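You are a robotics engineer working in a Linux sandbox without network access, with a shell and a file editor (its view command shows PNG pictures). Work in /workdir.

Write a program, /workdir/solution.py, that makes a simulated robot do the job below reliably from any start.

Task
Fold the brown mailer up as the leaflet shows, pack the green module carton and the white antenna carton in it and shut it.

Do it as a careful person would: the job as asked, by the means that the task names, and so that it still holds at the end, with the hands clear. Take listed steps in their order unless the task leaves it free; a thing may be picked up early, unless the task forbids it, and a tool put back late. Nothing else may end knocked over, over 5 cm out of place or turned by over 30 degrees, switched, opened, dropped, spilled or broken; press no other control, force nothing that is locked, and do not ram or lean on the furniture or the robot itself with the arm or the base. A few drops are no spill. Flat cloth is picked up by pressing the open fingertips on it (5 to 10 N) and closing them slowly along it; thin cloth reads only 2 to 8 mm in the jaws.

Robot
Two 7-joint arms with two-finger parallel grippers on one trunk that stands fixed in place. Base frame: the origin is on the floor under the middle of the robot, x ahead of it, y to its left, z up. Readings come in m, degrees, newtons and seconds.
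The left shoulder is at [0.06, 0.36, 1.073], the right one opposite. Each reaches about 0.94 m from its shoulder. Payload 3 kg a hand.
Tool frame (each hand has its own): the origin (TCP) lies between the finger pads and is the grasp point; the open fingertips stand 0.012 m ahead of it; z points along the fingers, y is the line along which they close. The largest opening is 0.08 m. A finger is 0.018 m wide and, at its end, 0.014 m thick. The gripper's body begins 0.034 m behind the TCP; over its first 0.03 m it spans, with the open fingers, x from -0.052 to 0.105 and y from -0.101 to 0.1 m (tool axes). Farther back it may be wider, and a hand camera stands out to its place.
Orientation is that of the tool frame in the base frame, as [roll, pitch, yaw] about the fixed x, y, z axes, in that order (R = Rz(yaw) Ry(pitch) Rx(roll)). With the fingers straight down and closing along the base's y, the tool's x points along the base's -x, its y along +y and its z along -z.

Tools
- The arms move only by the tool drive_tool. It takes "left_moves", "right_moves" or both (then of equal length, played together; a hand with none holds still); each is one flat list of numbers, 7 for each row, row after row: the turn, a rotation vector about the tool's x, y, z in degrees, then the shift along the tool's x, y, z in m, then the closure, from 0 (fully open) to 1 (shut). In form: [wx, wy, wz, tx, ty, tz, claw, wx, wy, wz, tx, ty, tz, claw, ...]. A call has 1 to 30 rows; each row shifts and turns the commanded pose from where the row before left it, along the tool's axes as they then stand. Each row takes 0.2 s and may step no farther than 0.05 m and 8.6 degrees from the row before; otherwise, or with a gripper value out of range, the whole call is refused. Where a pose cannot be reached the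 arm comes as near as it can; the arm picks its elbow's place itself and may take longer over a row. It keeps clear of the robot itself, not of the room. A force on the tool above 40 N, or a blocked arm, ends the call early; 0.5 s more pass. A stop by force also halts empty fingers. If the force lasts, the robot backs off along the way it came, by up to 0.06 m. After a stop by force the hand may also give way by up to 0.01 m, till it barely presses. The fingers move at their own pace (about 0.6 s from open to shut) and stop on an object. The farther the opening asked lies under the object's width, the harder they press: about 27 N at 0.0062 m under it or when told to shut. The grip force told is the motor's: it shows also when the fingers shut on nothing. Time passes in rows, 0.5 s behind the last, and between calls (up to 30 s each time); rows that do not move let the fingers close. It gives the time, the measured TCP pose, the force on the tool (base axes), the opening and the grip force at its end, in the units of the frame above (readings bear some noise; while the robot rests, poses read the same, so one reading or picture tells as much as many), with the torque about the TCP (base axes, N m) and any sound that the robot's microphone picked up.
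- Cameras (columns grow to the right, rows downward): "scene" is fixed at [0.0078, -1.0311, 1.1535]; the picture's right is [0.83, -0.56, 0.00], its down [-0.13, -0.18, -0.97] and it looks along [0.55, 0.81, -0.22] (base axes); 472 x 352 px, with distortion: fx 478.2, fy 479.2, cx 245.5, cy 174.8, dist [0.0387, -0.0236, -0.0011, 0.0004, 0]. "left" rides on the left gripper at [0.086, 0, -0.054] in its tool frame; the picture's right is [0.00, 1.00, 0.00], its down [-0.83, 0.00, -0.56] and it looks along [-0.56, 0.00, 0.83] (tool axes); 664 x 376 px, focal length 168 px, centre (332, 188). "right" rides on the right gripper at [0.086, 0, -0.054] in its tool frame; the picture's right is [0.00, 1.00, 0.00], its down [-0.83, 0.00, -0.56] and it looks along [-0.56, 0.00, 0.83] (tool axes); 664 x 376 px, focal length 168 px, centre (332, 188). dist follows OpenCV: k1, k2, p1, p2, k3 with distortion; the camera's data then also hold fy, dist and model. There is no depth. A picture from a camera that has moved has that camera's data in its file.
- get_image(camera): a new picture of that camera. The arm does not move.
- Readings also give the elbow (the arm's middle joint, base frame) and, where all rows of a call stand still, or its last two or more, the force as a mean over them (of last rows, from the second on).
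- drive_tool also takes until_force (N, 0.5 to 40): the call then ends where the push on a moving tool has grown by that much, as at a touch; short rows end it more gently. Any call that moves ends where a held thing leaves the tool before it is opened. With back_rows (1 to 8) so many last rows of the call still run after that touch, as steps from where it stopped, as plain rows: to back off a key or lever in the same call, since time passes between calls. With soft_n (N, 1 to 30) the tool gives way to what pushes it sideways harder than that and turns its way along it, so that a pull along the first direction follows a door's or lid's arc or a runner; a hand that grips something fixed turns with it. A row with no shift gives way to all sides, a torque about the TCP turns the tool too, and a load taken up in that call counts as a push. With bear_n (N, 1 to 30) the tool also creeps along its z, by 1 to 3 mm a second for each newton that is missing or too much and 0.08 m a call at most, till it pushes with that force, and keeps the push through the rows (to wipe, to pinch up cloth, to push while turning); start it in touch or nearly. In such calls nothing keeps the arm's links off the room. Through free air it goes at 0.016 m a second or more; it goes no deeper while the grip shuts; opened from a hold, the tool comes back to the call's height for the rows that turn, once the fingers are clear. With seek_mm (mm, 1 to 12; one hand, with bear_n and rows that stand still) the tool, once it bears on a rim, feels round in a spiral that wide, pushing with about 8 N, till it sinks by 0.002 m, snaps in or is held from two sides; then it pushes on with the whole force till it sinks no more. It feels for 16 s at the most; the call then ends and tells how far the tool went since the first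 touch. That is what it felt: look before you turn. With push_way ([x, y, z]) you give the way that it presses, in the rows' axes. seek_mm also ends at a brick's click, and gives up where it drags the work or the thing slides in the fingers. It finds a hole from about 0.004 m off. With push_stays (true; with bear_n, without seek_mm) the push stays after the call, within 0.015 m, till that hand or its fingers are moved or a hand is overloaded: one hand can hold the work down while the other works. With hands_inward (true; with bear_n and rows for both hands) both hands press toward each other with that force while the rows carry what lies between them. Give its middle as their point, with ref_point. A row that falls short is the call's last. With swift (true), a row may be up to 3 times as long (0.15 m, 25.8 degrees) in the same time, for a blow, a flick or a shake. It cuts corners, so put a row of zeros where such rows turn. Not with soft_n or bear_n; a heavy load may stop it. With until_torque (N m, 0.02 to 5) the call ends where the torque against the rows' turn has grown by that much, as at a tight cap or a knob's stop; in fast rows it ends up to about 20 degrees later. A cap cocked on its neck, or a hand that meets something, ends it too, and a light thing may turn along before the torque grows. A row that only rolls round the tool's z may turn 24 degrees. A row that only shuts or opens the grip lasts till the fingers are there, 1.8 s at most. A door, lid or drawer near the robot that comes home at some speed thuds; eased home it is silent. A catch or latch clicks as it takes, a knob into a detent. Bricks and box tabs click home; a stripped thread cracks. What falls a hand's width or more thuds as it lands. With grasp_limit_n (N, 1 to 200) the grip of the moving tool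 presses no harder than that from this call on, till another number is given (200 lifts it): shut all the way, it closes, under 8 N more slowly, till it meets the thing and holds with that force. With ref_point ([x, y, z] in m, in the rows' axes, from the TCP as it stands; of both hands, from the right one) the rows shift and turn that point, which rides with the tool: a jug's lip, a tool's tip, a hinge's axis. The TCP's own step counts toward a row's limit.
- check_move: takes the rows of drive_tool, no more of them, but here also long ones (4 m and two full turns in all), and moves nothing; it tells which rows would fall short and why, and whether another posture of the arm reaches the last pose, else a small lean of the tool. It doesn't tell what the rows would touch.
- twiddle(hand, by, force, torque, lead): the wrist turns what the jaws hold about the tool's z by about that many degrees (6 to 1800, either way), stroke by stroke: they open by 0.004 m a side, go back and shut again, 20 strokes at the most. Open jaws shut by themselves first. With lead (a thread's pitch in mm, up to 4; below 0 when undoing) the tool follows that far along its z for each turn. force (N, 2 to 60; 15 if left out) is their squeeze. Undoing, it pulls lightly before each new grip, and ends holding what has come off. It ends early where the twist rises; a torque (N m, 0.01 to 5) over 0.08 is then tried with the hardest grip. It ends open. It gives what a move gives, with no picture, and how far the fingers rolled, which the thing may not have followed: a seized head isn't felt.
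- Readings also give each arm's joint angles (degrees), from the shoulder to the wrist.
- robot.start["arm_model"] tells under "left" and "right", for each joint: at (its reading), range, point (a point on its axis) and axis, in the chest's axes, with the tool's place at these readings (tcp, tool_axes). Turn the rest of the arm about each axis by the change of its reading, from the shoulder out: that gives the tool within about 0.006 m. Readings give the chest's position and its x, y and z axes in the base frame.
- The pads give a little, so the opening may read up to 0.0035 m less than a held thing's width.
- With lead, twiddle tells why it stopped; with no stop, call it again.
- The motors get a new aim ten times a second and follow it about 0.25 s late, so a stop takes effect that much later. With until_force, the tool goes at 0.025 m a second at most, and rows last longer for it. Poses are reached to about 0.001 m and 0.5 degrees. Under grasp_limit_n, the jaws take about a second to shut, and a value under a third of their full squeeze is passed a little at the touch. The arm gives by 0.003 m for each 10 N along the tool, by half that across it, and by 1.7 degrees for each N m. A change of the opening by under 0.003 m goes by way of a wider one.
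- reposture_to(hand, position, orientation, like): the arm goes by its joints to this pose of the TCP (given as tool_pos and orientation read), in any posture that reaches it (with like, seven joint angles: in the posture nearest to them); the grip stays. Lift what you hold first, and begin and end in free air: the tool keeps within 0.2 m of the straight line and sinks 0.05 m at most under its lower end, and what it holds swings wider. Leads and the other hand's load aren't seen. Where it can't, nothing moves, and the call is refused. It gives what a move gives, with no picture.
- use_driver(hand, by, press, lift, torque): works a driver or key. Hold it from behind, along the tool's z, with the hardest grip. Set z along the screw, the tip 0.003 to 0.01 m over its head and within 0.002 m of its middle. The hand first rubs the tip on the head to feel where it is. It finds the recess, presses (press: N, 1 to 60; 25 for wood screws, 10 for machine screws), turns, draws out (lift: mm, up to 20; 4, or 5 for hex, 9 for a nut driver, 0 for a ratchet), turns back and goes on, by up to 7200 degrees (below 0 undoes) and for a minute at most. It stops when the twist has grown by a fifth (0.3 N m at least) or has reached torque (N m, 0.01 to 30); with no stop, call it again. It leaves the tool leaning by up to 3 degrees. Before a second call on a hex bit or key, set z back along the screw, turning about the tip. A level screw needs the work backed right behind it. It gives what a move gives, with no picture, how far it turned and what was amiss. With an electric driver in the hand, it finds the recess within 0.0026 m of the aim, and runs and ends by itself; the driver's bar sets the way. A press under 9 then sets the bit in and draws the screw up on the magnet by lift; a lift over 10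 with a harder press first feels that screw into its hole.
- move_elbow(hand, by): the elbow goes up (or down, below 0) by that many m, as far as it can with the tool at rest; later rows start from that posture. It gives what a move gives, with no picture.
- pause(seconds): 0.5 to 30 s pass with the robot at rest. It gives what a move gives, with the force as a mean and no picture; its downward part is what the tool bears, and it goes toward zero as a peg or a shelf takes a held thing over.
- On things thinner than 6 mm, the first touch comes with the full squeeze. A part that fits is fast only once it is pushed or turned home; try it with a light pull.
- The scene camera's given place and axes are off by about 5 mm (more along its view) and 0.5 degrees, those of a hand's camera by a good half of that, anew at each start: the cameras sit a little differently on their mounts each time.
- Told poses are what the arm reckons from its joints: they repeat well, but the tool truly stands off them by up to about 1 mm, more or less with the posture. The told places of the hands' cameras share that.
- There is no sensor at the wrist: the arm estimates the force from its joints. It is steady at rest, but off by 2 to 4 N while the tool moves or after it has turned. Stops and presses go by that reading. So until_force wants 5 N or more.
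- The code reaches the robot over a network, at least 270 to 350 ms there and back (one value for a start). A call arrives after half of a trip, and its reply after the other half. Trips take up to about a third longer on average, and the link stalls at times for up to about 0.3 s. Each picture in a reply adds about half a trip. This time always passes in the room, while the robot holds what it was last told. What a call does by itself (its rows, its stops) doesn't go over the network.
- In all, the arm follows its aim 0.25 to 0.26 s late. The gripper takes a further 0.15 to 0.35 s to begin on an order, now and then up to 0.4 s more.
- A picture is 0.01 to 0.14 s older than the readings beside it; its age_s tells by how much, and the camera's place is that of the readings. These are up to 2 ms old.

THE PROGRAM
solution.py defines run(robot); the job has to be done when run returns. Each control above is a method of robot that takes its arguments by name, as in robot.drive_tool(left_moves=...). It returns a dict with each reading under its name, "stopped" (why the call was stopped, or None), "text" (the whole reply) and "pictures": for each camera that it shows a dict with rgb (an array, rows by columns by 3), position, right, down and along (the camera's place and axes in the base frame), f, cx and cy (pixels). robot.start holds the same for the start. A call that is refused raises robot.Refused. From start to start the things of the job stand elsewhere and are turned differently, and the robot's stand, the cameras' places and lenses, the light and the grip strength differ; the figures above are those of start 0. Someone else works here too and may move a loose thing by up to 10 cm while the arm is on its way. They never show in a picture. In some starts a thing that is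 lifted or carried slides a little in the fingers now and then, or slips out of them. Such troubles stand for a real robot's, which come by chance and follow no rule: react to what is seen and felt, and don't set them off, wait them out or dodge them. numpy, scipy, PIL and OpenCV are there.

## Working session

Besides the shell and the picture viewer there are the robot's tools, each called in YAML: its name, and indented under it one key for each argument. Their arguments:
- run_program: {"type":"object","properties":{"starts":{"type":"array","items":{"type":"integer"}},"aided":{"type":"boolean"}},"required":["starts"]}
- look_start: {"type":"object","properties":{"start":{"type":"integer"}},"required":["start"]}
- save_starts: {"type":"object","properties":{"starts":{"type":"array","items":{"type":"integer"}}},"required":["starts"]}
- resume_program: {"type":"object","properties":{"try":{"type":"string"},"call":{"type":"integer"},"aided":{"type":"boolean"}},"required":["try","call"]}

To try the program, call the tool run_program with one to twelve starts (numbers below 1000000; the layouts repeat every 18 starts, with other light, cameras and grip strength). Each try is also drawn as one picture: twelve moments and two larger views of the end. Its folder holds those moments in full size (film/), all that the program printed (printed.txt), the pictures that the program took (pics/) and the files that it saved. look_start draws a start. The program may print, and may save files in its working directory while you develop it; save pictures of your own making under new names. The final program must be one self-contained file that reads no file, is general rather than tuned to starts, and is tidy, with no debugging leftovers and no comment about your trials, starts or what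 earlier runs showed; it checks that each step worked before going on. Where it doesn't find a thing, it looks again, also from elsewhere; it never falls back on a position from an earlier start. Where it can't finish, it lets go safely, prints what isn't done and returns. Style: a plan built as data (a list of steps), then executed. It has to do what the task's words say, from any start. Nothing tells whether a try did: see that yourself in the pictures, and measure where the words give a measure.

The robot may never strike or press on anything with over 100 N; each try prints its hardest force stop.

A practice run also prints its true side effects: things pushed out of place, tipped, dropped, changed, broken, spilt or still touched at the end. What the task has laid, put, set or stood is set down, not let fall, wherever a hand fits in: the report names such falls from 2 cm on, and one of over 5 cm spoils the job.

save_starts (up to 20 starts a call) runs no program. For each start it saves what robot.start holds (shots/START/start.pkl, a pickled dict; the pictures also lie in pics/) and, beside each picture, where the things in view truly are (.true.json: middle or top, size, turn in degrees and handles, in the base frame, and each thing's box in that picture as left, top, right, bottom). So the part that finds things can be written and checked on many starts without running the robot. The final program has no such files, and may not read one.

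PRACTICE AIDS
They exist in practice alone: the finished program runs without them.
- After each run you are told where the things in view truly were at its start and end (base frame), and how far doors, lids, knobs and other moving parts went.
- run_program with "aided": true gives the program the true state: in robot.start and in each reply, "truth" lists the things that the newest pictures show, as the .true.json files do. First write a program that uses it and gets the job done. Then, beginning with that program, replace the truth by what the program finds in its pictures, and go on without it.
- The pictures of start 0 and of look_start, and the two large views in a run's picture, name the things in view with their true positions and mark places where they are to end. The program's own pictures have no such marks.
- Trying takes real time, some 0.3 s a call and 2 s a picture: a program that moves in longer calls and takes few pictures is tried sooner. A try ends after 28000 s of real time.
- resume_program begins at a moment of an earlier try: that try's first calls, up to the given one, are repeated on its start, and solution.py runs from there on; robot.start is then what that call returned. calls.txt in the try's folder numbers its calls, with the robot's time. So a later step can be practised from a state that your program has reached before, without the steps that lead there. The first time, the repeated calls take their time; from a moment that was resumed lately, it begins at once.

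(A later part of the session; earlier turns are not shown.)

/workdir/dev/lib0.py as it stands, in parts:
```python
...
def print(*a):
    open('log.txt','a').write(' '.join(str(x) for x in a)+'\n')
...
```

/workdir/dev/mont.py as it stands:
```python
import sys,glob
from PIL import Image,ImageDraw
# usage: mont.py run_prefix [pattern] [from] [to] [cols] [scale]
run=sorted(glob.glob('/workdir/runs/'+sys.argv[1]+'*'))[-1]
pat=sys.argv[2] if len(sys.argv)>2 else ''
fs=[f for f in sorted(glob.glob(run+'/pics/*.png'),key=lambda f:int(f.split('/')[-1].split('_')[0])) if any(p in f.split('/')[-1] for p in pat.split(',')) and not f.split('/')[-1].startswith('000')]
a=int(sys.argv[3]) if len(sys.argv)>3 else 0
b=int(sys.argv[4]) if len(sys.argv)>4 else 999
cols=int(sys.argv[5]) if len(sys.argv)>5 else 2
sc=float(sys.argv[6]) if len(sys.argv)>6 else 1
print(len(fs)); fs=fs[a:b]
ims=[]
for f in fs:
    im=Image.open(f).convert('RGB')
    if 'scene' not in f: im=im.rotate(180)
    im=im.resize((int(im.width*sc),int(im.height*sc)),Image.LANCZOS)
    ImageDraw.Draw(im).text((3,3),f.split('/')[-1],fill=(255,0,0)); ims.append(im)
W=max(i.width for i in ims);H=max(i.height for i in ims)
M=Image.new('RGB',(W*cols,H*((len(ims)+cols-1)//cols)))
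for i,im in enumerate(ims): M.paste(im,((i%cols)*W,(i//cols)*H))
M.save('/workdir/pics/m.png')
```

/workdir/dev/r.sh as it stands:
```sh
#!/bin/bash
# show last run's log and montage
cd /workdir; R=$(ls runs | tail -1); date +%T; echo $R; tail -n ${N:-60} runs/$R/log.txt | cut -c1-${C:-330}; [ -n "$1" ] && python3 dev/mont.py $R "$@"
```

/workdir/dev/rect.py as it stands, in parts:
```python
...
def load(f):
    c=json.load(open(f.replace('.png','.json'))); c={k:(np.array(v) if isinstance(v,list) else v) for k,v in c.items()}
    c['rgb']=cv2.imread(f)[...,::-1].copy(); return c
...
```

```bash
cd /workdir
for r in 005 006 007 008 009; do echo == $r; ls runs/${r}_start0 | tr '\n' ' '; cat runs/${r}_start0/log.txt runs/${r}_start0/printed.txt 2>/dev/null | cut -c1-170 | head -14; done
```

```text
== 005
calls.txt film film.png log.txt pics printed.txt solution.py 2.9 left go [0.4444 0.1325 0.84  ] err mm [ 0.4 -0.2 -0.2] [-0.06 -0.2  -0.22] None [2.5, 2.3, -2.1] [0.3, -0.1, -1.7] 0.0 
7.2 right go [ 0.5719 -0.0943  0.84  ] err mm [-0.3  0.6 -0.5] [-0.02  0.1   0.1 ] None [1.3, 0.0, -1.9] [1.9, -4.5, 0.5] 0.0 
8.5 left go [0.4444 0.1325 0.765 ] err mm [ 0.1 -0.5 -0.4] [-0.08 -0.11 -0.16] None [1.9, 2.8, -2.0] [4.9, -5.1, 0.5] 0.0 
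10.2 left go [0.4444 0.1325 0.751 ] err mm [-0.3 -0.2  6.4] [-0.04 -0.29 -0.17] None [-1.2, 1.9, 20.1] [4.3, -1.8, 0.1] 0.0 
    T [([0.443, 0.05, 0.741], -77.0, 0)] {}
13.4 right go [ 0.5719 -0.0943  0.752 ] err mm [-0.6 -0.4  0.1] [-0.  0.  0.] None [-0.6, 1.7, 19.7] [2.3, -5.5, 4.1] 0.0 
14.8 right go [ 0.5692 -0.0826  0.752 ] err mm [-0.3 -2.7  0.2] [-0.22  0.05 -0.1 ] None [-0.1, 1.5, 18.4] [1.9, -13.7, 6.0] 0.0 
18.2 right go [ 0.5644 -0.0624  0.7955] err mm [ 0.2 -2.9  1.8] [-0.22  0.05 -0.  ] None [0.6, 2.6, 18.0] [1.1, -14.5, 7.7] 0.0 
    T [([0.443, 0.05, 0.741], -76.0, 0)] {'right back ear': 51.0}
19.6 right go [ 0.5653 -0.066   0.787 ] err mm [ 1.1 -5.6  3.1] [-0.31  0.03 -0.1 ] None [0.4, 2.8, 18.0] [0.6, -17.6, 12.4] 0.0 
    T [([0.443, 0.05, 0.741], -76.0, 0)] {'right back ear': 41.5}
21.3 right go [ 0.5614 -0.0497  0.787 ] err mm [  4.8 -13.5   5.7] [-0.34 -0.29  0.1 ] stopped in row 5 (right hand): the force on the tool passed its limit at 40 N (the 
t: 21.3
left_tool_pos: [0.4443, 0.1339, 0.7579]
== 006
calls.txt film film.png log.txt pics printed.txt solution.py 2.9 left go [0.4444 0.1325 0.84  ] err mm [ 0.4 -0.2 -0.2] [-0.06 -0.2  -0.22] None [2.5, 2.3, -2.1] [0.3, -0.1, -1.7] 0.0 
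7.2 right go [ 0.5719 -0.0943  0.84  ] err mm [-0.3  0.6 -0.5] [-0.02  0.1   0.1 ] None [1.3, 0.0, -1.9] [1.9, -4.5, 0.5] 0.0 
8.5 left go [0.4444 0.1325 0.765 ] err mm [ 0.1 -0.5 -0.4] [-0.08 -0.11 -0.16] None [1.9, 2.8, -2.0] [4.9, -5.1, 0.5] 0.0 
10.2 left go [0.4444 0.1325 0.751 ] err mm [-0.3 -0.2  6.4] [-0.04 -0.29 -0.17] None [-1.2, 1.9, 20.1] [4.3, -1.8, 0.1] 0.0 
    T [([0.443, 0.05, 0.741], -77.0, 0)] {}
13.4 right go [ 0.5719 -0.0943  0.752 ] err mm [-0.6 -0.4  0.1] [-0.  0.  0.] None [-0.6, 1.7, 19.7] [2.3, -5.5, 4.1] 0.0 
14.8 right go [ 0.5692 -0.0826  0.752 ] err mm [-0.3 -2.7  0.2] [-0.22  0.05 -0.1 ] None [-0.1, 1.5, 18.4] [1.9, -13.7, 6.0] 0.0 
19.8 right go [ 0.5582 -0.036   0.8056] err mm [-0.4 -0.   4.7] [0.1  0.02 0.1 ] None [0.5, 2.6, 17.7] [0.5, -9.9, 11.0] 0.0 
    T [([0.443, 0.05, 0.741], -76.0, 0)] {'right back ear': 84.3}
21.0 right go [ 0.5593 -0.0408  0.806 ] err mm [-0.5 -0.1  3.4] [0.1  0.02 0.1 ] None [0.1, 2.9, 17.9] [0.3, -5.6, 9.0] 0.0 
    T [([0.443, 0.05, 0.741], -76.0, 0)] {'right back ear': 79.1}
22.8 right go [ 0.5592 -0.0405  0.787 ] err mm [-1.  -0.3  5. ] [ 0.22 -0.05  0.2 ] None [0.2, 2.7, 17.9] [-4.0, -11.3, 16.3] 0.0 
    T [([0.443, 0.05, 0.741], -76.0, 0)] {'right back ear': 79.5}
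24.2 right go [ 0.557 -0.031  0.787] err mm [-1.1  0.4  6.3] [0.1  0.02 0.2 ] None [0.3, 3.0, 18.2] [-5.2, -12.6, 17.1] 0.0 
== 007
calls.txt film film.png log.txt pics printed.txt solution.py 2.9 left go [0.4444 0.1325 0.84  ] err mm [ 0.4 -0.2 -0.2] [-0.06 -0.2  -0.22] None [2.5, 2.3, -2.1] [0.3, -0.1, -1.7] 0.0 
7.2 right go [ 0.5719 -0.0943  0.84  ] err mm [-0.3  0.6 -0.5] [-0.02  0.1   0.1 ] None [1.3, 0.0, -1.9] [1.9, -4.5, 0.5] 0.0 
8.5 left go [0.4444 0.1325 0.765 ] err mm [ 0.1 -0.5 -0.4] [-0.08 -0.11 -0.16] None [1.9, 2.8, -2.0] [4.9, -5.1, 0.5] 0.0 
10.2 left go [0.4444 0.1325 0.751 ] err mm [-0.3 -0.2  6.4] [-0.04 -0.29 -0.17] None [-1.2, 1.9, 20.1] [4.3, -1.8, 0.1] 0.0 
    T [([0.443, 0.05, 0.741], -77.0, 0)] {}
13.4 right go [ 0.5719 -0.0943  0.752 ] err mm [-0.6 -0.4  0.1] [-0.  0.  0.] None [-0.6, 1.7, 19.7] [2.3, -5.5, 4.1] 0.0 
14.8 right go [ 0.5692 -0.0826  0.752 ] err mm [-0.3 -2.7  0.2] [-0.22  0.05 -0.1 ] None [-0.1, 1.5, 18.4] [1.9, -13.7, 6.0] 0.0 
18.8 right go [ 0.5624 -0.0539  0.801 ] err mm [-0.1 -1.7  3. ] [-0.12  0.07 -0.  ] None [0.7, 2.6, 17.5] [0.6, -13.9, 10.5] 0.0 
    T [([0.443, 0.05, 0.741], -76.0, 0)] {'right back ear': 63.1}
19.9 right go [ 0.5708 -0.0894  0.8   ] err mm [-0.5 -0.2 -0.9] [-0.02  0.1   0.1 ] None [-0.5, 2.1, 17.5] [1.2, -3.6, 1.5] 0.0 
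    T [([0.443, 0.05, 0.741], -76.0, 0)] {'right back ear': 28.6}
20.9 right go [ 0.5708 -0.0894  0.77  ] err mm [-1.   0.1 -0.8] [-0.02  0.1   0.1 ] None [0.3, 2.3, 18.2] [0.6, -4.0, 1.0] 0.0 
    T [([0.443, 0.05, 0.741], -76.0, 0)] {'right back ear': 28.6}
22.5 right go [ 0.5696 -0.0845  0.765 ] err mm [-0.7  0.1 -0.3] [-0.14  0.15  0.1 ] None [-1.4, 3.5, 19.9] [1.9, -5.5, 1.4] 0.0 
== 008
calls.txt film film.png log.txt pics printed.txt solution.py 2.9 right go [ 0.5 -0.3  1. ] err mm [-0.8  0.4 -0.4] [-0.3  0.  -0.1] None [0.4, 0.9, -1.0] [0.5, -1.3, -2.6] 0.0799 
7.5 right go [ 0.45 -0.25  1.  ] err mm [-1.1  0.1 -0.5] [ 0.19 -0.23  0.1 ] None [-0.3, 0.0, -2.1] [4.8, -6.4, 1.7] 0.0799 
10.0 left go [0.4433 0.05   0.94  ] err mm [-0.3  0.1 -0.6] [0.15 0.24 0.1 ] None [0.3, 1.3, -2.8] [3.4, -3.7, 1.5] 0.0799 
    T [([0.443, 0.05, 0.741], -77.0, 0)] {}
12.2 left go [0.4433 0.05   0.765 ] err mm [ 0.3 -0.3  0.4] [-0.02  0.1  -0.1 ] None [-0.4, 0.0, -2.2] [3.3, -6.1, 2.0] 0.0799 
14.0 left go [0.4433 0.05   0.753 ] err mm [ 0.3 -0.5  2.3] [ 0.   0.  -0.1] None [-1.3, 4.1, 5.7] [3.9, -6.7, 0.5] 0.0799 
15.3 left go [0.4502 0.0208 0.753 ] err mm [-5.9 23.8  2.3] [-0.02  0.1  -0.1 ] stopped in row 3 (left hand): the force on the tool passed its limit at 40 N (the readings
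t: 15.3
left_tool_pos: [0.4443, 0.0446, 0.7553]
left_orientation: [180.0, -0.1, -166.8]
left_force: [-0.4, 0.9, -2.0]
left_torque: [0.08, -0.09, 0.04]
left_grip_width: 0.0799
left_gripper_force: 0.1
== 009
calls.txt film film.png log.txt pics printed.txt solution.py 4.3 l [-190.    -0.    15.3  -90.   -15.    -0.     0. ] err [ 0.2 -0.2 -0.9 -0.1 -0.2  0. ] F [2.8, 2.2, -0.9] w 0.0
5.9 l [-190.    -0.     0.3  -90.   -15.    -0.     0. ] err [ 0.1 -0.1  5.1 -0.  -0.2 -0. ] F [-0.6, -0.1, 15.8] w 0.0
11.3 r [  0. 200. 200.   0.   0.   0.   0.] err [-0.  -0.3 -0.8 -0.3 -0.1 -0.2] F [-0.3, -4.6, -0.6] w 0.0
    T [([0.443, 0.05, 0.742], -77.0, 0)] {}
13.9 r [  0. 317.  10.   0.   0.   0.   0.] err [  0.7 -39.4 124.   -0.3   0.1  -0.1] F [1.8, -3.7, -0.8] w 0.0
16.3 r [ -0.  308.    0.2   0.    0.    0.    0. ] err [  0.7 -39.2 123.1  -0.3   0.1  -0. ] F [1.6, -1.9, -0.8] w 0.0
20.3 r [  0.  270.1  54.2   0.    0.    0.    0. ] err [  0.8 -39.6 122.6  -0.3   0.1  -0. ] F [3.2, -0.5, -0.9] w 0.0
    T [([0.443, 0.05, 0.742], -77.0, 0)] {}
22.3 r [ -0.  326.   59.7   0.    0.    0.    0. ] err [  1.2 -51.1 121.4  -0.2   0.1  -0.1] F [-0.4, -3.2, 0.1] w 0.0
    T [([0.443, 0.05, 0.742], -77.0, 0)] {}
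23.3 r [  0. 306.  15.   0.   0.  30.   0.] err [  2.2 -32.1 165.9  -0.2   0.  -29.9] F [1.5, -2.0, 1.1] w 0.0
25.7 r [ -0.  275.3  35.7   0.    0.   30.    0. ] err [  2.1 -38.4 148.4  -0.3   0.1 -30. ] F [1.0, -0.8, -1.0] w 0.0
    T [([0.443, 0.05, 0.742], -77.0, 0)] {}
30.5 r [ -0.  208.9  14.7   0.    0.    0.    0. ] err [  2.1 -18.5 118.1  -0.3  -0.2 -29.9] F [1.1, -3.3, -1.5] w 0.0
```

```bash
cd /workdir && mkdir -p src && cat > src/10_arms.py <<'E'
"""Fold the brown mailer, pack the two cartons and shut it.

Lengths are in mm and angles in degrees. The box frame has its origin on the table under
the middle of the mailer's floor, u to the right, v toward the lid and z up. A hand is +1
(right) or -1 (left). A way point is [x, y, z, yaw, lean x, lean y, opening]: the middle
between the fingertips, the turn about the fingers (at 0 the hand's camera is on the side of
the robot or of the box's front), the lean of the hand from upright, and the jaws' opening.
"""
import cv2
import numpy as np
from scipy import ndimage, optimize
from scipy.spatial.transform import Rotation

HANDS = {1: "right", -1: "left"}
RIGHT, LEFT = 1, -1
TABLE = 740.0
TIP = 12.0
DOWN = np.diag([-1.0, 1.0, -1.0])


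class Trouble(Exception):
    """A step did not work."""


def cos(angle):
    return np.cos(np.radians(angle))


def sin(angle):
    return np.sin(np.radians(angle))


def vec(*values):
    return np.array(values, float)


def wrap(angle, about=0.0, period=360.0):
    return (angle - about + period / 2) % period - period / 2 + about


def turn(*rotation_vector):
    return Rotation.from_rotvec(vec(*rotation_vector), degrees=True).as_matrix()


def span(first, last, step=5.0):
    """Values from first to last, both included, at most a step apart."""
    return np.linspace(first, last, int(np.ceil(abs(last - first) / step)) + 1)


def tool_axes(way):
    return turn(-way[5], way[4], 0) @ turn(0, 0, way[3]) @ DOWN


def mirrored(side, way):
    return vec(*way) * [side, 1, 1, side, side, 1, 1]


class Frame:
    """A frame on the table; its heading is the direction of its v axis."""

    def __init__(self, x, y, heading):
        self.origin = vec(x, y, TABLE)
        self.heading = heading
        self.axes = turn(0, 0, heading - 90)

    def point(self, points):
        return self.origin + np.asarray(points, float) @ self.axes.T

    def to_base(self, way):
        lean = self.axes[:2, :2] @ way[4:6]
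        return np.r_[self.point(way[:3]), way[3] + self.heading, lean, way[6]]

    def to_local(self, way):
        lean = way[4:6] @ self.axes[:2, :2]
        return np.r_[(way[:3] - self.origin) @ self.axes, way[3] - self.heading, lean, way[6]]


class Arms:
    """Drives the hands through way points of the base frame."""

    def __init__(self, robot):
        self.robot = robot
        self.reading = robot.pause(seconds=0.5)
        self.aim = {hand: self.felt(hand) for hand in HANDS}

    def felt(self, hand):
        """The way point at which the hand really is."""
        name = HANDS[hand]
        axes = Rotation.from_euler("xyz", self.reading[name + "_orientation"], degrees=True).as_matrix()
        slant = np.hypot(*axes[:2, 2])
        lean = -axes[:2, 2] / max(slant, 1e-9) * np.degrees(np.arctan2(slant, -axes[2, 2]))
        upright = turn(-lean[1], lean[0], 0).T @ axes @ DOWN
        yaw = wrap(np.degrees(np.arctan2(upright[1, 0], upright[0, 0])), 80 * hand)
        tip = 1000 * vec(*self.reading[name + "_tool_pos"]) + TIP * axes[:, 2]
        return np.r_[tip, yaw, lean, 1000 * self.reading[name + "_grip_width"]]

    @staticmethod
    def row(first, second):
        a, b = tool_axes(first), tool_axes(second)
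        shift = second[:3] - TIP * b[:, 2] - first[:3] + TIP * a[:, 2]
        rotation = Rotation.from_matrix(a.T @ b).as_rotvec(degrees=True)
        return [*rotation, *(a.T @ shift / 1000), np.clip(1 - second[6] / 80, 0, 1)]

    def move(self, paths, step=40.0):
        """Play equally long lists of way points, one for each hand that moves."""
        dense = {hand: [self.aim[hand]] for hand in paths}
        for ways in zip(*paths.values()):
            legs = {}
            for hand, way in zip(paths, ways):
                legs[hand] = np.r_[way[:3], wrap(way[3], 80 * hand), way[4:]] - dense[hand][-1]
            count = int(np.ceil(max(
                max(np.linalg.norm(leg[:3]) / step, (abs(leg[3]) + np.hypot(*leg[4:6])) / 8, 0.5)
                for leg in legs.values())))
            for hand, leg in legs.items():
                dense[hand] += list(dense[hand][-1] + np.outer(np.arange(1, count + 1) / count, leg))
        total = len(next(iter(dense.values()))) - 1
        for first in range(0, total, 30):
            self.drive({hand: ways[first:first + 31] for hand, ways in dense.items()})

    def drive(self, paths):
        moves = {HANDS[hand] + "_moves": [float(x) for a, b in zip(ways, ways[1:]) for x in self.row(a, b)]
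                 for hand, ways in paths.items()}
        self.reading = self.robot.drive_tool(**moves)
        for hand, ways in paths.items():
            self.aim[hand] = ways[-1]
        short = any(np.linalg.norm((self.felt(hand) - self.aim[hand])[:6]) > 14 for hand in paths)
        if self.reading["stopped"] or short or not self.reading["text"].startswith("t:"):
            self.aim = {hand: np.r_[self.felt(hand)[:6], self.aim[hand][6]] for hand in HANDS}
            raise Trouble("a move ended early: " + self.reading["text"].split("\n")[0])


E
cat > src/20_shape.py <<'E'
# The mailer's creases and edges when it lies flat.
CARD = 3.0
FLOOR_U, FLOOR_V = 98.3, 61.5
WALL, LID, TUCK = 62.5, 119.5, 57.8
EAR_U, EAR = 94.5, 57.0
WING_U, WING = 87.0, 56.0
OUTER, RIDGE, INNER = 63.2, 7.0, 59.0
SIDE = OUTER + RIDGE + INNER
BLANK_MIDDLE, BLANK_RADIUS = 55.0, 257.0


E
cat > src/50_job.py <<'E'
class Flap:
    """A flap's plane of motion: r runs outward from its crease, z up from the table."""

    def __init__(self, crease, outward, length):
        self.crease, self.outward, self.length = vec(*crease), vec(*outward), length
        self.yaw = np.degrees(np.arctan2(outward[0], -outward[1]))

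    def way(self, r, z, lean=0.0, yaw=0.0, gap=0.0):
        return np.r_[self.crease + r * self.outward, z, self.yaw + yaw, lean * self.outward, gap]

    def push(self, angle, radius, lean):
        """The shut fingers' leading corner on the flap's outside."""
        r = radius * cos(angle) + CARD / 2 * sin(angle)
        z = CARD / 2 + radius * sin(angle) - CARD / 2 * cos(angle)
        return self.way(r + 9 * cos(lean), z - 9 * sin(lean), lean)


FRONT_FLAP = Flap((0, -FLOOR_V), (0, -1), WALL)
BACK_FLAP = Flap((0, FLOOR_V), (0, 1), WALL)
TUCK_FLAP = Flap((0, FLOOR_V + WALL + LID), (0, 1), TUCK)


class Job:
    def __init__(self, robot):
        self.robot = robot
        self.arms = Arms(robot)
        self.box = None
        self.lid_hand = RIGHT
        self.work_x = 470.0
        self.lifted = set()

    # Moves in the box frame.

    def go(self, hand, *ways, step=40.0):
        self.arms.move({hand: [self.box.to_base(vec(*way)) for way in ways]}, step)

    def aim(self, hand):
        return self.box.to_local(self.arms.aim[hand])

    def felt(self, hand):
        return self.box.to_local(self.arms.felt(hand))

    def hop(self, hand, way, height=110.0):
        """Go up, across and down to a way point."""
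        up, over = self.aim(hand), vec(*way)
        up[2], over[2] = max(up[2], height), max(over[2], height)
        self.go(hand, up, over, way)

    def shift(self, hand, u=0.0, v=0.0, z=0.0, step=40.0):
        self.go(hand, self.aim(hand) + [u, v, z, 0, 0, 0, 0], step=step)

    def grip(self, hand, gap):
        self.arms.move({hand: [np.r_[self.arms.aim[hand][:6], gap]]})
        return self.arms.felt(hand)[6]

    def rest(self, *hands):
        """Take hands up and out to their own sides, from where their cameras see the work."""
        paths = {}
        for hand in hands:
            up = self.arms.aim[hand].copy()
            up[2] = max(up[2], TABLE + 110)
            paths[hand] = [up, mirrored_base(hand, (self.work_x - 20, -300, TABLE + 200, 90, 0, -20, 80))]
        self.arms.move(paths)

    # Handling card.

    def press(self, hand, u, v, yaw, lean=15.0):
        """Hold the blank down with shut fingers that lean toward their camera."""
        way = vec(u, v, CARD + 9 * sin(lean), yaw, lean * sin(yaw), -lean * cos(yaw), 0)
        self.hop(hand, way + [0, 0, 10, 0, 0, 0, 0])
        self.shift(hand, z=-16, step=4)

    def lift_edge(self, hand, flap, top=56.0):
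        """Lift a flat flap by friction on its edge, so that it stays a little off the table."""
        length = flap.length
        self.hop(hand, flap.way(length + 17, 8))
        self.go(hand, flap.way(length + 17, -2.5), step=2.5)
        table = self.felt(hand)[2] - 0.1
        self.go(hand, flap.way(length + 17, table))
        for r in np.arange(length + 10, length, -1):
            self.go(hand, flap.way(r, table), step=1.5)
            met = (self.felt(hand)[:2] - flap.crease) @ flap.outward
            if met - r > 1.3:
                break
        else:
            raise Trouble("the flap's edge was not felt")
        angles = np.r_[1, 2, 4, 6, 9, span(12, top, 4)]
        radii = length - 2.2 + angles / 60
        self.go(hand, *[flap.way(met - length + r * cos(a), table + r * sin(a)) for a, r in zip(angles, radii)], step=5)
        self.go(hand, flap.way(length + 25, length * sin(top) + 5), step=10)

    def pinch(self, hand, flap, yaw, angle):
        """Get the open jaws round a lifted flap's edge, raise it to the angle and shut them."""
        gap, depth = 36.0, 20.0

        def round_edge(at, lean):
            r = flap.length * cos(at) + CARD / 2 * sin(at) - depth * sin(lean) - gap / 2 * cos(lean)
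            z = CARD / 2 * (1 - cos(at)) + flap.length * sin(at) - depth * cos(lean) + gap / 2 * sin(lean)
            return flap.way(r, z, lean, yaw, gap)

        first = np.degrees(np.arcsin(26.5 / flap.length))
        last = angle - np.degrees(np.arcsin((gap - CARD) / 2 / flap.length))
        self.hop(hand, round_edge(first, 27) + np.r_[20 * flap.outward, 0, 0, 0, 0, 0])
        self.go(hand, *[round_edge(a, np.interp(a, [first, last], [27, 90 - angle])) for a in span(first, last)], step=4)
        if not 1.0 < self.grip(hand, 0) < 5.0:
            raise Trouble("the flap is not in the jaws")

    def drag(self, hand, goal):
        """Slide the blank by the pinched flap to the goal frame and let go."""
        held = self.aim(hand) + [0, 0, 3, 0, 0, 0, 0]
        first, last = (frame.point((0, BLANK_MIDDLE, 0)) for frame in (self.box, goal))
        path = []
        for part in np.linspace(0, 1, 25):
            heading = self.box.heading + wrap(goal.heading - self.box.heading) * np.clip(1.25 * part - 0.25, 0, 1)
            middle = first + (last - first) * min(1, 3 * part)
            origin = middle[:2] - BLANK_MIDDLE * vec(cos(heading), sin(heading))
            path.append(Frame(*origin, heading).to_base(held))
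        self.arms.move({hand: path}, 12)
        self.box = goal
        self.shift(hand, z=-2)
        self.let_go(hand)

    def let_go(self, hand, gap=60.0, back=45.0):
        self.grip(hand, gap)
        way = self.arms.aim[hand].copy()
        way[:3] -= back * tool_axes(way)[:, 2]
        self.arms.move({hand: [way]}, 15)

    # The steps.

    def survey(self):
        self.rest(LEFT, RIGHT)
        self.locate()
        self.lid_hand = RIGHT if wrap(self.box.heading) < 0 else LEFT

    def lift_front(self):
        self.press(self.lid_hand, 0, 45, 180)
        self.lift_edge(-self.lid_hand, FRONT_FLAP)
        self.lifted.add("front")

    def lift_tuck(self):
        self.press(-self.lid_hand, 0, FLOOR_V + WALL + 14, 0)
        self.lift_edge(self.lid_hand, TUCK_FLAP)
        self.lifted.add("tuck")

    def lay_sideways(self):
        side = self.lid_hand
        if abs(wrap(self.box.heading)) < 90:
            self.lift_front()
            hand, flap, yaw, angle = -side, FRONT_FLAP, -90 * side, 62
        else:
            self.lift_tuck()
            hand, flap, yaw, angle = side, TUCK_FLAP, 90 * side, 62
        self.rest(-hand)
        self.pinch(hand, flap, yaw, angle)
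        self.drag(hand, Frame(self.work_x, BLANK_MIDDLE * side, -90 * side))
        self.rest(hand)
        self.locate()

    def lift_other_flap(self):
        self.lift_tuck() if "front" in self.lifted else self.lift_front()
        self.rest(LEFT, RIGHT)
        self.locate()

    def raise_lid(self):
        hand = self.lid_hand
        self.press(-hand, 0, -46, 0, lean=20)
        self.pinch(hand, TUCK_FLAP, 90 * hand, 75)
        start = self.aim(hand)
        reach = np.hypot(start[1] - TUCK_FLAP.crease[1], start[2] - CARD / 2)

        def carried(angle):
            lean = np.interp(angle, [0, 30, 60, 112], [15, 15, 0, -22])
            r = (WALL + LID) * cos(angle) + reach * sin(lean)
            z = CARD / 2 + (WALL + LID) * sin(angle) + reach * cos(lean)
            return BACK_FLAP.way(r, z, lean, 90 * hand)

        self.go(hand, *map(carried, span(0, 100)), step=16)
        self.robot.pause(seconds=10)
        self.go(hand, *map(carried, span(100, 55)), step=16)
        self.let_go(hand)

    def crease_back_wall(self):
        hand = self.lid_hand

        def pushing(angle):
            return BACK_FLAP.push(angle, np.interp(angle, [55, 75], [60, 52]),
                                  np.interp(angle, [55, 75, 110, 165], [48, 48, 25, 0]))

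        self.go(hand, BACK_FLAP.way(230, 220, 30), BACK_FLAP.way(210, 60, 48), pushing(55) + [0, 50, 0, 0, 0, 0, 0])
        self.go(hand, *map(pushing, span(55, 108)), step=4)
        self.shift(-hand, z=15, step=8)
        self.shift(-hand, v=-60, z=50)
        self.rest(-hand)
        self.go(hand, *map(pushing, span(108, 171)), step=4)
        self.robot.pause(seconds=20)
        self.go(hand, *map(pushing, span(171, 80)), step=5)
        self.shift(hand, v=60, z=20)
        self.rest(hand)
        self.locate()

    def turn_to_front(self):
        hand = -self.lid_hand
        self.pinch(hand, FRONT_FLAP, 90 * hand, 90)
        self.drag(hand, Frame(self.work_x, 0, 0))
        self.rest(hand)
        self.locate()


def mirrored_base(hand, way):
    return vec(*way) * [1, hand, 1, hand, 1, hand, 1]


PLAN = [
    ("find the things", Job.survey, ()),
    ("lay the blank sideways", Job.lay_sideways, ()),
    ("lift the other flap", Job.lift_other_flap, ()),
    ("raise the back wall", Job.raise_lid, ()),
    ("crease the back wall", Job.crease_back_wall, ()),
    ("turn the front to the robot", Job.turn_to_front, ()),
]


E
cat > src/90_run.py <<'E'
def run(robot):
    job = Job(robot)
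    for name, step, arguments in PLAN:
        step(job, *arguments)
E
cat > dev/debug.py <<'E'


# ---- development wrapper ----
import pickle, base64, traceback
np.set_printoptions(precision=1,suppress=True,linewidth=200)
def log(*a): open('log.txt','a').write(' '.join(str(x) for x in a)+'\n')
def things(r):
    T=r.get('truth',[]); return T['things'] if isinstance(T,dict) else T
def abbr(n): return ''.join(w[0] for w in n[13:].split())
_last={}
def changes(r,full=False):
    out=[]
    for t in things(r):
        if t['name']=='brown mailer': k,v='box',(*[round(x*1000) for x in t['centre']],round(wrap(t['yaw']+90)),t['tilt'])
        elif t['name'].startswith('brown mailer') and 'now' in t: k,v=abbr(t['name']),round(t['now'])
        elif 'carton' in t['name'] and 'centre' in t: k,v=t['name'][0].upper(),(*[round(x*1000) for x in t['centre']],round(t['yaw']),t['tilt'])
        else: continue
        if (full and v) or np.abs(np.array(_last.get(k,0))-v).max()>1: out.append('%s=%s'%(k,str(v).replace(' ',''))); _last[k]=v
    return ' '.join(sorted(out))
_drive=Arms.drive
def drive(s,paths):
    try: _drive(s,paths)
    finally:
        B=JOB.box or Frame(0,0,90); o=[]
        for h,ws in paths.items():
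            c=B.to_local(ws[-1]); e=B.to_local(s.felt(h))-c
            o+=[HANDS[h][0].upper(),' '.join('%d'%round(x) for x in c)]+(['err',e[:6] if abs(e[3:6]).max()>1.2 else e[:3]] if abs(e[:6]).max()>1.2 else [])+(['w%.1f'%(e[6]+c[6])] if abs(e[6])>.6 else [])
            if JOINTS: o+=[[round(x) for x in s.reading[HANDS[h]+'_joint angles']]]
        log(s.reading['t'],*o,'|',changes(s.reading),*[l for l in s.reading['text'].split('\n') if 'sound' in l])
Arms.drive=drive
PIV={'back wall':(0,61.5),'front wall':(0,-61.5),'left outer wall':(-98.3,0),'right outer wall':(98.3,0)}
def true_frame(r):
    p=[];q=[]
    for t in things(r):
        if not t['name'].startswith('brown mailer'): continue
        n=t['name'][13:]
        if n=='':
            c=complex(*t['centre'][:2])*1000; p+=[-50,50]; q+=[c+k*np.exp(1j*np.radians(t['yaw'])) for k in (-50,50)]
        if n in PIV: p.append(complex(*PIV[n])); q.append(complex(*t['pivot'][:2])*1000)
    if len(p)<2: return None
    p=np.array(p);q=np.array(q); r=((q-q.mean())*np.conj(p-p.mean())).sum(); r/=abs(r); o=q.mean()-r*p.mean()
    return Frame(o.real,o.imag,wrap(np.degrees(np.angle(r))+90))
def true_locate(s,*a,**k):
    for c in ('left','right','scene'):
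        r=s.robot.get_image(camera=c); s.box=true_frame(r) or s.box
    log('   pose',s.box.origin,round(s.box.heading,1),changes(r,True))
if not hasattr(Job,'locate') or TRUTH: Job.locate=true_locate
def snap(*cams):
    for c in cams or ('scene',): r=JOB.robot.get_image(camera=c)
    log('   snap',cams,changes(r))
def run(robot):
    global JOB
    JOB=job=Job(robot)
    if STATE:
        st=pickle.loads(base64.b64decode(STATE)); job.arms.aim=st.pop('aim')
        job.__dict__.update({k:(Frame(*v[1:]) if isinstance(v,tuple) and v[:1]==('Frame',) else v) for k,v in st.items()})
    for i,(name,step,args) in enumerate(PLAN+[('end',lambda j:0,())]):
        if i<FIRST: continue
        st={k:(('Frame',*v.origin[:2],v.heading) if isinstance(v,Frame) else v) for k,v in job.__dict__.items() if k not in('robot','arms')}
        t=robot.pause(seconds=.5)['t']; st['aim']=job.arms.aim
        pickle.dump((t,pickle.dumps(st)),open('state_%d.pkl'%i,'wb')); log('STEP',i,name,args,t)
        if i>LAST: break
        try: step(job,*args)
        except Exception as e:
            log('FAIL',repr(e) if isinstance(e,Trouble) else traceback.format_exc(),[[round(x) for x in job.arms.reading[n+'_joint angles']] for n in ('left','right')]); snap('left','right','scene'); return
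E
cat > dev/build.py <<'E'
#!/usr/bin/env python3
# build.py [final] [from=RUN:STEP] [last=N] [truth=1] [joints=1]
import sys,glob,pickle,base64,os
os.chdir('/workdir')
o=dict(a.split('=') for a in sys.argv[1:] if '=' in a)
s=''.join(open(f).read() for f in sorted(glob.glob('src/*.py')))
if 'final' not in sys.argv:
    state='';first=0
    if 'from' in o:
        r,first=o['from'].split(':'); run=sorted(glob.glob('runs/'+r+'*'))[-1]
        t,b=pickle.load(open(run+'/state_%s.pkl'%first,'rb')); state=base64.b64encode(b).decode()
        print('resume',run[5:],[l.split()[0] for l in open(run+'/calls.txt') if 'pause' in l and abs(float(l.split()[1])-t)<.26])
        first=o.get('first',first)
    s+='\nSTATE=%r;FIRST=%s;LAST=%s;TRUTH=%s;JOINTS=%s\n'%(state,first,o.get('last',99),o.get('truth',0),o.get('joints',0))+open('dev/debug.py').read()
open('solution.py','w').write(s); compile(s,'solution.py','exec')
E
chmod +x dev/build.py; dev/build.py
```

```text
(no output)
```

run_program:
  starts: [0]
  aided: true

```text
start 0: the program ran to its end; ended at 22 s after 14 calls; force stops 1, the hardest at 40 N; side effects: trial box is still touched; picture: runs/018_start0/film.png
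truly, at the start (base frame, m): brown mailer middle [0.443, 0.05, 0.741], turned -77.0 degrees; green module carton middle [0.665, 0.307, 0.749], turned -151.0 degrees; brown mailer inside top [0.447, 0.051, 0.743], turned -77.0 degrees; white antenna carton middle [0.76, -0.343, 0.749], turned 175.0 degrees; brown mailer left lid wing middle [0.597, 0.201, 0.741], turned to 0.0 degrees (shut 90.0, open 0.0); brown mailer left back ear middle [0.503, 0.19, 0.741], turned to 0.0 degrees (shut 90.0, open 0.0); green test plug middle [0.609, -0.61, 0.746], turned 90.0 degrees; green test plug middle [0.609, -0.57, 0.746], turned 90.0 degrees; brown mailer lid middle [0.622, 0.093, 0.741], turned to -0.0 degrees (shut 90.0, open 0.0); brown mailer back wall middle [0.533, 0.072, 0.741], turned to -0.0 degrees (shut 90.0, open 0.0); brown mailer left outer wall middle [0.413, 0.176, 0.741], turned to 0.0 degrees (shut 90.0, open 0.0); yellow test plug middle [0.609, -0.55, 0.746], turned 90.0 degrees; brown mailer left wall top middle [0.404, 0.21, 0.741], turned to 0.0 degrees (shut 90.0, open 0.0); brown mailer left inner wall middle [0.396, 0.244, 0.741], turned to 0.0 degrees (shut 90.0, open 0.0); brown mailer tuck flap middle [0.708, 0.113, 0.741], turned to -0.0 degrees (shut 90.0, open 0.0); yellow test plug middle [0.609, -0.51, 0.746], turned 90.0 degrees
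truly, at the end (base frame, m): brown mailer middle [0.443, 0.05, 0.741], turned -77.0 degrees; brown mailer inside top [0.447, 0.051, 0.743], turned -77.0 degrees; white antenna carton middle [0.76, -0.343, 0.749], turned 175.0 degrees; brown mailer back wall middle [0.534, 0.072, 0.742], turned to 0.0 degrees (shut 90.0, open 0.0); brown mailer front wall middle [0.353, 0.028, 0.742], turned to -0.0 degrees (shut 90.0, open 0.0); brown mailer right back ear middle [0.561, -0.048, 0.742], turned to 0.0 degrees (shut 90.0, open 0.0); brown mailer left back ear middle [0.504, 0.19, 0.742], turned to 0.0 degrees (shut 90.0, open 0.0); brown mailer left front ear middle [0.325, 0.148, 0.741], turned to -0.0 degrees (shut 90.0, open 0.0); brown mailer right front ear middle [0.382, -0.09, 0.741], turned to -0.0 degrees (shut 90.0, open 0.0); brown mailer lid middle [0.622, 0.093, 0.742], turned to -0.0 degrees (shut 90.0, open 0.0); brown mailer right outer wall middle [0.473, -0.076, 0.742], turned to 0.0 degrees (shut 90.0, open 0.0); brown mailer left outer wall middle [0.413, 0.176, 0.742], turned to 0.0 degrees (shut 90.0, open 0.0); brown mailer right wall top middle [0.481, -0.11, 0.742], turned to -0.0 degrees (shut 90.0, open 0.0); brown mailer left wall top middle [0.405, 0.21, 0.742], turned to -0.0 degrees (shut 90.0, open 0.0); brown mailer right lid wing middle [0.649, -0.014, 0.742], turned to -0.0 degrees (shut 90.0, open 0.0); brown mailer right inner wall middle [0.489, -0.144, 0.742], turned to -0.0 degrees (shut 90.0, open 0.0)
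truly, parts that move: brown mailer left lid wing turns from 90 (shut) to 0 (open) degrees: 0 at the start, 0 to 0 on the way, 0 at the end; brown mailer left back ear turns from 90 (shut) to 0 (open) degrees: 0 at the start, 0 to 0 on the way, 0 at the end; brown mailer lid turns from 90 (shut) to 0 (open) degrees: -0 at the start, -0 to -0 on the way, -0 at the end; brown mailer back wall turns from 90 (shut) to 0 (open) degrees: -0 at the start, -0 to -0 on the way, 0 at the end; brown mailer left outer wall turns from 90 (shut) to 0 (open) degrees: 0 at the start, 0 to 0 on the way, 0 at the end; brown mailer left wall top turns from 90 (shut) to 0 (open) degrees: 0 at the start, 0 to 0 on the way, -0 at the end; brown mailer left inner wall turns from 90 (shut) to 0 (open) degrees: 0 at the start, 0 to 0 on the way, 0 at the end; brown mailer tuck flap turns from 90 (shut) to 0 (open) degrees: -0 at the start, -0 to -0 on the way, -0 at the end
```

```bash
cd /workdir && N=90 C=250 dev/r.sh scene 0 9 2
```

```text
01:22:58
018_start0
STEP 0 find the things () 2.5
6.3 L 450 300 200 -180 0 20 80 R 450 -300 200 0 0 -20 80 | G=(665,307,749,-151,0) W=(760,-343,749,175,0) box=(443,50,741,13,0)
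   pose [443.  50. 740.] 13.4 G=(665,307,749,-151,0) W=(760,-343,749,175,0) box=(443,50,741,13,0)
STEP 1 lay the blank sideways () 8.9
13.1 L 0 45 15 -180 0 15 0 | 
14.7 L 0 45 -1 -180 0 15 0 err [0.4 0.2 6.2] | 
18.9 R 0 -141 8 0 0 0 0 | 
20.7 R 0 -141 -3 0 0 0 0 err [-0.2 -1.   2.5] | 
FAIL Trouble('a move ended early: t: 20.7') [[30, 33, 3, 122, 15, 36, -147], [21, 31, 28, 140, -49, 18, 79]]
   snap ('left', 'right', 'scene') 
2
```

```bash
cd /workdir && sed -i 's|raise Trouble("a move ended early: " + self.reading\["text"\].split("\\n")\[0\])|raise Trouble("a move ended early: " + (self.reading["stopped"] or self.reading["text"].split("\\n")[0]))|' src/10_arms.py && dev/build.py from=018:1 && python3 dev/mont.py 018 "" 3 6 2
```

```text
resume 018_start0 ['7']
6
```

View /workdir/pics/m.png

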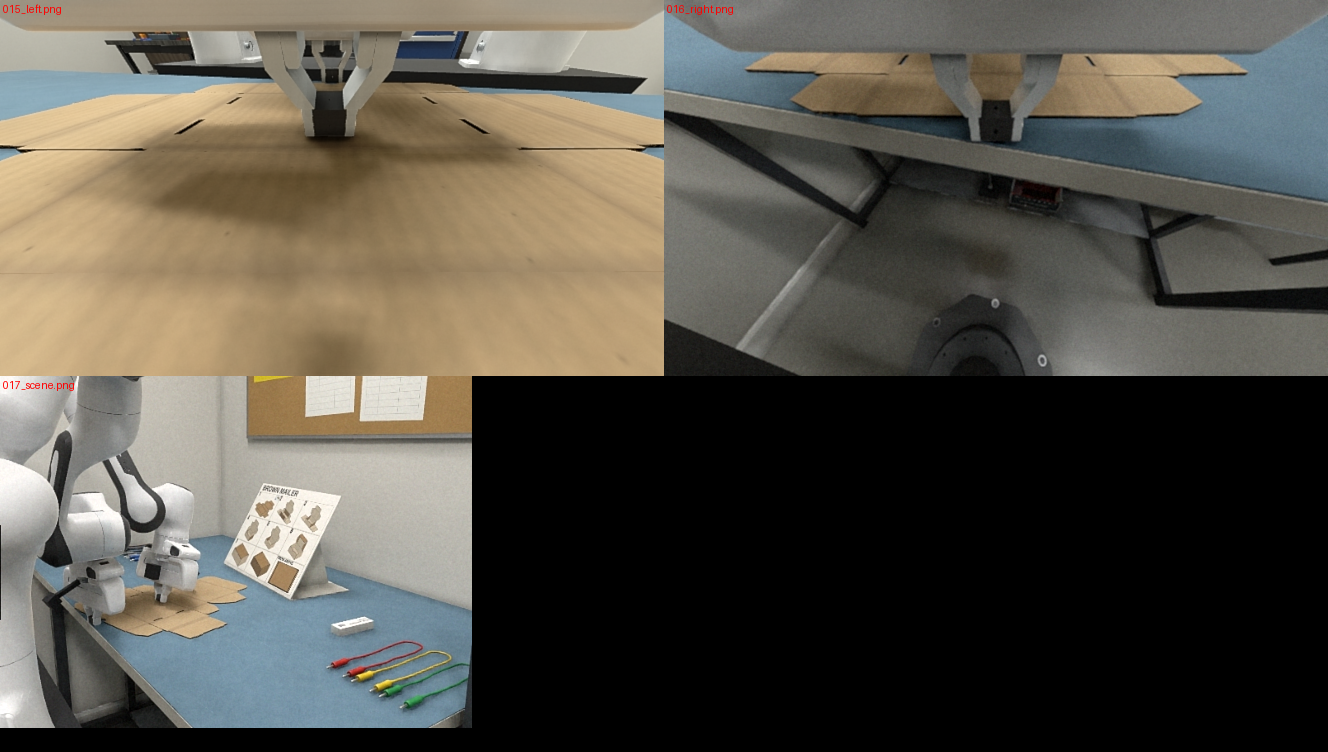

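```bash
cd /workdir && python3 - <<'E'
import re
f='src/50_job.py'; s=open(f).read()
a=s.index("    def lift_edge"); b=s.index("        angles = np.r_[1, 2, 4")
s=s[:a]+'''    def lift_edge(self, hand, flap, top=56.0):
        """Lift a flat flap by friction on its edge, so that it stays a little off the table."""
        length = flap.length
        self.hop(hand, flap.way(length - 20, 9))
        self.go(hand, flap.way(length - 20, 0.5), step=1.2)
        table = self.felt(hand)[2] - CARD + 0.2
        self.go(hand, flap.way(length - 20, 8), flap.way(length + 15, 8), flap.way(length + 15, 3), step=8)
        z = table + 0.6
        self.go(hand, flap.way(length + 15, z), step=0.8)
        for r in np.arange(length + 13, length, -1):
            z += 0.6 * (table - self.felt(hand)[2])
            self.go(hand, flap.way(r, max(z, table - 0.8)), step=1.5)
            met = (self.felt(hand)[:2] - flap.crease) @ flap.outward
            if met - r > 1.3:
                break
        else:
            raise Trouble("the flap's edge was not felt")
'''+s[b:]
s=s.replace("FRONT_FLAP = Flap((0, -FLOOR_V), (0, -1), WALL)\n","FRONT_FLAP = {side: Flap((34 * side, -FLOOR_V), (0, -1), WALL) for side in HANDS}\n")
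s=s.replace("self.press(self.lid_hand, 0, 45, 180)\n        self.lift_edge(-self.lid_hand, FRONT_FLAP)","hand = -self.lid_hand\n        self.press(-hand, 20 * hand, 45, 180)\n        self.lift_edge(hand, FRONT_FLAP[hand])")
s=s.replace("-side, FRONT_FLAP, -90","-side, FRONT_FLAP[-side], -90").replace("self.pinch(hand, FRONT_FLAP, 90","self.pinch(hand, FRONT_FLAP[hand], 90")
open(f,'w').write(s)
E
dev/build.py from=018:1
```

```text
resume 018_start0 ['7']
```

resume_program:
  try: "018_start0"
  call: 7
  aided: true

```text
start 0: the program ran to its end; ended at 22 s after 8 calls; force stops 0; side effects: trial box is still touched; picture: runs/019_start0/film.png
truly, at the start (base frame, m): brown mailer middle [0.443, 0.05, 0.741], turned -77.0 degrees; green module carton middle [0.665, 0.307, 0.749], turned -151.0 degrees; brown mailer inside top [0.447, 0.051, 0.743], turned -77.0 degrees; white antenna carton middle [0.76, -0.343, 0.749], turned 175.0 degrees; brown mailer left lid wing middle [0.597, 0.201, 0.741], turned to 0.0 degrees (shut 90.0, open 0.0); brown mailer left back ear middle [0.503, 0.19, 0.741], turned to 0.0 degrees (shut 90.0, open 0.0); green test plug middle [0.609, -0.61, 0.746], turned 90.0 degrees; green test plug middle [0.609, -0.57, 0.746], turned 90.0 degrees; brown mailer lid middle [0.622, 0.093, 0.741], turned to -0.0 degrees (shut 90.0, open 0.0); brown mailer back wall middle [0.533, 0.072, 0.741], turned to -0.0 degrees (shut 90.0, open 0.0); brown mailer left outer wall middle [0.413, 0.176, 0.741], turned to 0.0 degrees (shut 90.0, open 0.0); yellow test plug middle [0.609, -0.55, 0.746], turned 90.0 degrees; brown mailer left wall top middle [0.404, 0.21, 0.741], turned to 0.0 degrees (shut 90.0, open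 0.0); brown mailer left inner wall middle [0.396, 0.244, 0.741], turned to 0.0 degrees (shut 90.0, open 0.0); brown mailer tuck flap middle [0.708, 0.113, 0.741], turned to -0.0 degrees (shut 90.0, open 0.0); yellow test plug middle [0.609, -0.51, 0.746], turned 90.0 degrees
truly, at the end (base frame, m): brown mailer middle [0.443, 0.05, 0.741], turned -77.0 degrees; brown mailer inside top [0.447, 0.051, 0.743], turned -77.0 degrees; white antenna carton middle [0.76, -0.343, 0.749], turned 175.0 degrees; brown mailer back wall middle [0.534, 0.072, 0.741], turned to 0.0 degrees (shut 90.0, open 0.0); brown mailer right back ear middle [0.561, -0.048, 0.741], turned to 0.0 degrees (shut 90.0, open 0.0); brown mailer right outer wall middle [0.473, -0.076, 0.742], turned to 0.0 degrees (shut 90.0, open 0.0); brown mailer lid middle [0.622, 0.093, 0.742], turned to -0.0 degrees (shut 90.0, open 0.0); brown mailer right front ear middle [0.382, -0.09, 0.742], turned to -0.0 degrees (shut 90.0, open 0.0); brown mailer front wall middle [0.353, 0.028, 0.742], turned to -0.0 degrees (shut 90.0, open 0.0); brown mailer left back ear middle [0.504, 0.19, 0.742], turned to 0.0 degrees (shut 90.0, open 0.0); brown mailer right wall top middle [0.481, -0.11, 0.742], turned to -0.0 degrees (shut 90.0, open 0.0); brown mailer left outer wall middle [0.413, 0.176, 0.742], turned to 0.0 degrees (shut 90.0, open 0.0); brown mailer right lid wing middle [0.649, -0.014, 0.742], turned to 0.0 degrees (shut 90.0, open 0.0); brown mailer right inner wall middle [0.489, -0.144, 0.742], turned to -0.0 degrees (shut 90.0, open 0.0); brown mailer left wall top middle [0.405, 0.21, 0.742], turned to -0.0 degrees (shut 90.0, open 0.0); brown mailer left front ear middle [0.325, 0.148, 0.742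], turned to -0.0 degrees (shut 90.0, open 0.0)
truly, parts that move: brown mailer left lid wing turns from 90 (shut) to 0 (open) degrees: 0 at the start, 0 to 0 on the way, -0 at the end; brown mailer left back ear turns from 90 (shut) to 0 (open) degrees: 0 at the start, 0 to 0 on the way, 0 at the end; brown mailer lid turns from 90 (shut) to 0 (open) degrees: -0 at the start, -0 to -0 on the way, -0 at the end; brown mailer back wall turns from 90 (shut) to 0 (open) degrees: -0 at the start, -0 to -0 on the way, 0 at the end; brown mailer left outer wall turns from 90 (shut) to 0 (open) degrees: 0 at the start, 0 to 0 on the way, 0 at the end; brown mailer left wall top turns from 90 (shut) to 0 (open) degrees: 0 at the start, 0 to 0 on the way, -0 at the end; brown mailer left inner wall turns from 90 (shut) to 0 (open) degrees: 0 at the start, 0 to 0 on the way, 0 at the end; brown mailer tuck flap turns from 90 (shut) to 0 (open) degrees: -0 at the start, -0 to -0 on the way, -0 at the end
```

```bash
cd /workdir && N=90 C=250 dev/r.sh scene 0 9 2
```

```text
01:25:06
019_start0
STEP 1 lay the blank sideways () 11.5
15.7 L 20 45 15 -180 0 15 0 | G=(665,307,749,-151,0) W=(760,-343,749,175,0) box=(443,50,741,13,0)
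17.3 L 20 45 -1 -180 0 15 0 err [0.4 0.2 6.1] | 
20.5 R 34 -104 9 0 0 0 0 err [ 56.7   4.9 117.8  14.3   3.5  -0.9] w12.0 | 
FAIL Trouble('a move ended early: t: 20.5') [[30, 35, 4, 119, 15, 37, -145], [-6, 1, 50, 153, 5, 24, 12]]
   snap ('left', 'right', 'scene') 
1
```

```bash
cd /workdir && grep -h STOP runs/01[0-7]*/log.txt | sed -E "s/'(left|right)_joint angles: [^']*',//g" | cut -c1-420; python3 dev/mont.py 019 "scene" 0 6 2 2
```

```text
STOP stopped in row 12 (left hand): the force on the tool passed its limit at 40 N (the readings are from after the stop); the commanded pose is now the measured one ['t: 22.3',   "right joints allow a turn about the tool's z of: [240.0, -140.0]", 'stops so far: 1, the hardest at 40 N', 'stopped in row 12 (left hand): the force on the tool passed its limit at 40 N (the readings are from after the stop); the commanded
STOP None ['t: 57.1',   'right hand out of reach, approached as far as the arm can: row 5 (row 5: the arm would meet the other arm; short by 0.009 m and 1.0 degrees)', "right joints allow a turn about the tool's z of: [0.0, -100.0]"] [array([ -0.3,  83.9, 212.9,  90.1,  -0. , -26.1,   0. ])]
STOP None ['t: 69.9',   'right hand out of reach, approached as far as the arm can: row 7 (row 7: the arm would meet the other arm; short by 0.014 m and 1.0 degrees)', "right joints allow a turn about the tool's z of: [0.0, -150.0]"] [array([ -0.2,  66.1, 219.4,  89.9,  -0. , -14.3,   0. ])]
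STOP None ['t: 80.4',   "right joints allow a turn about the tool's z of: [160.0, -220.0]"] [array([ -0.7, 241.9, 125.9,  89.7,   0.4,  43.3,   0. ])]
1
```

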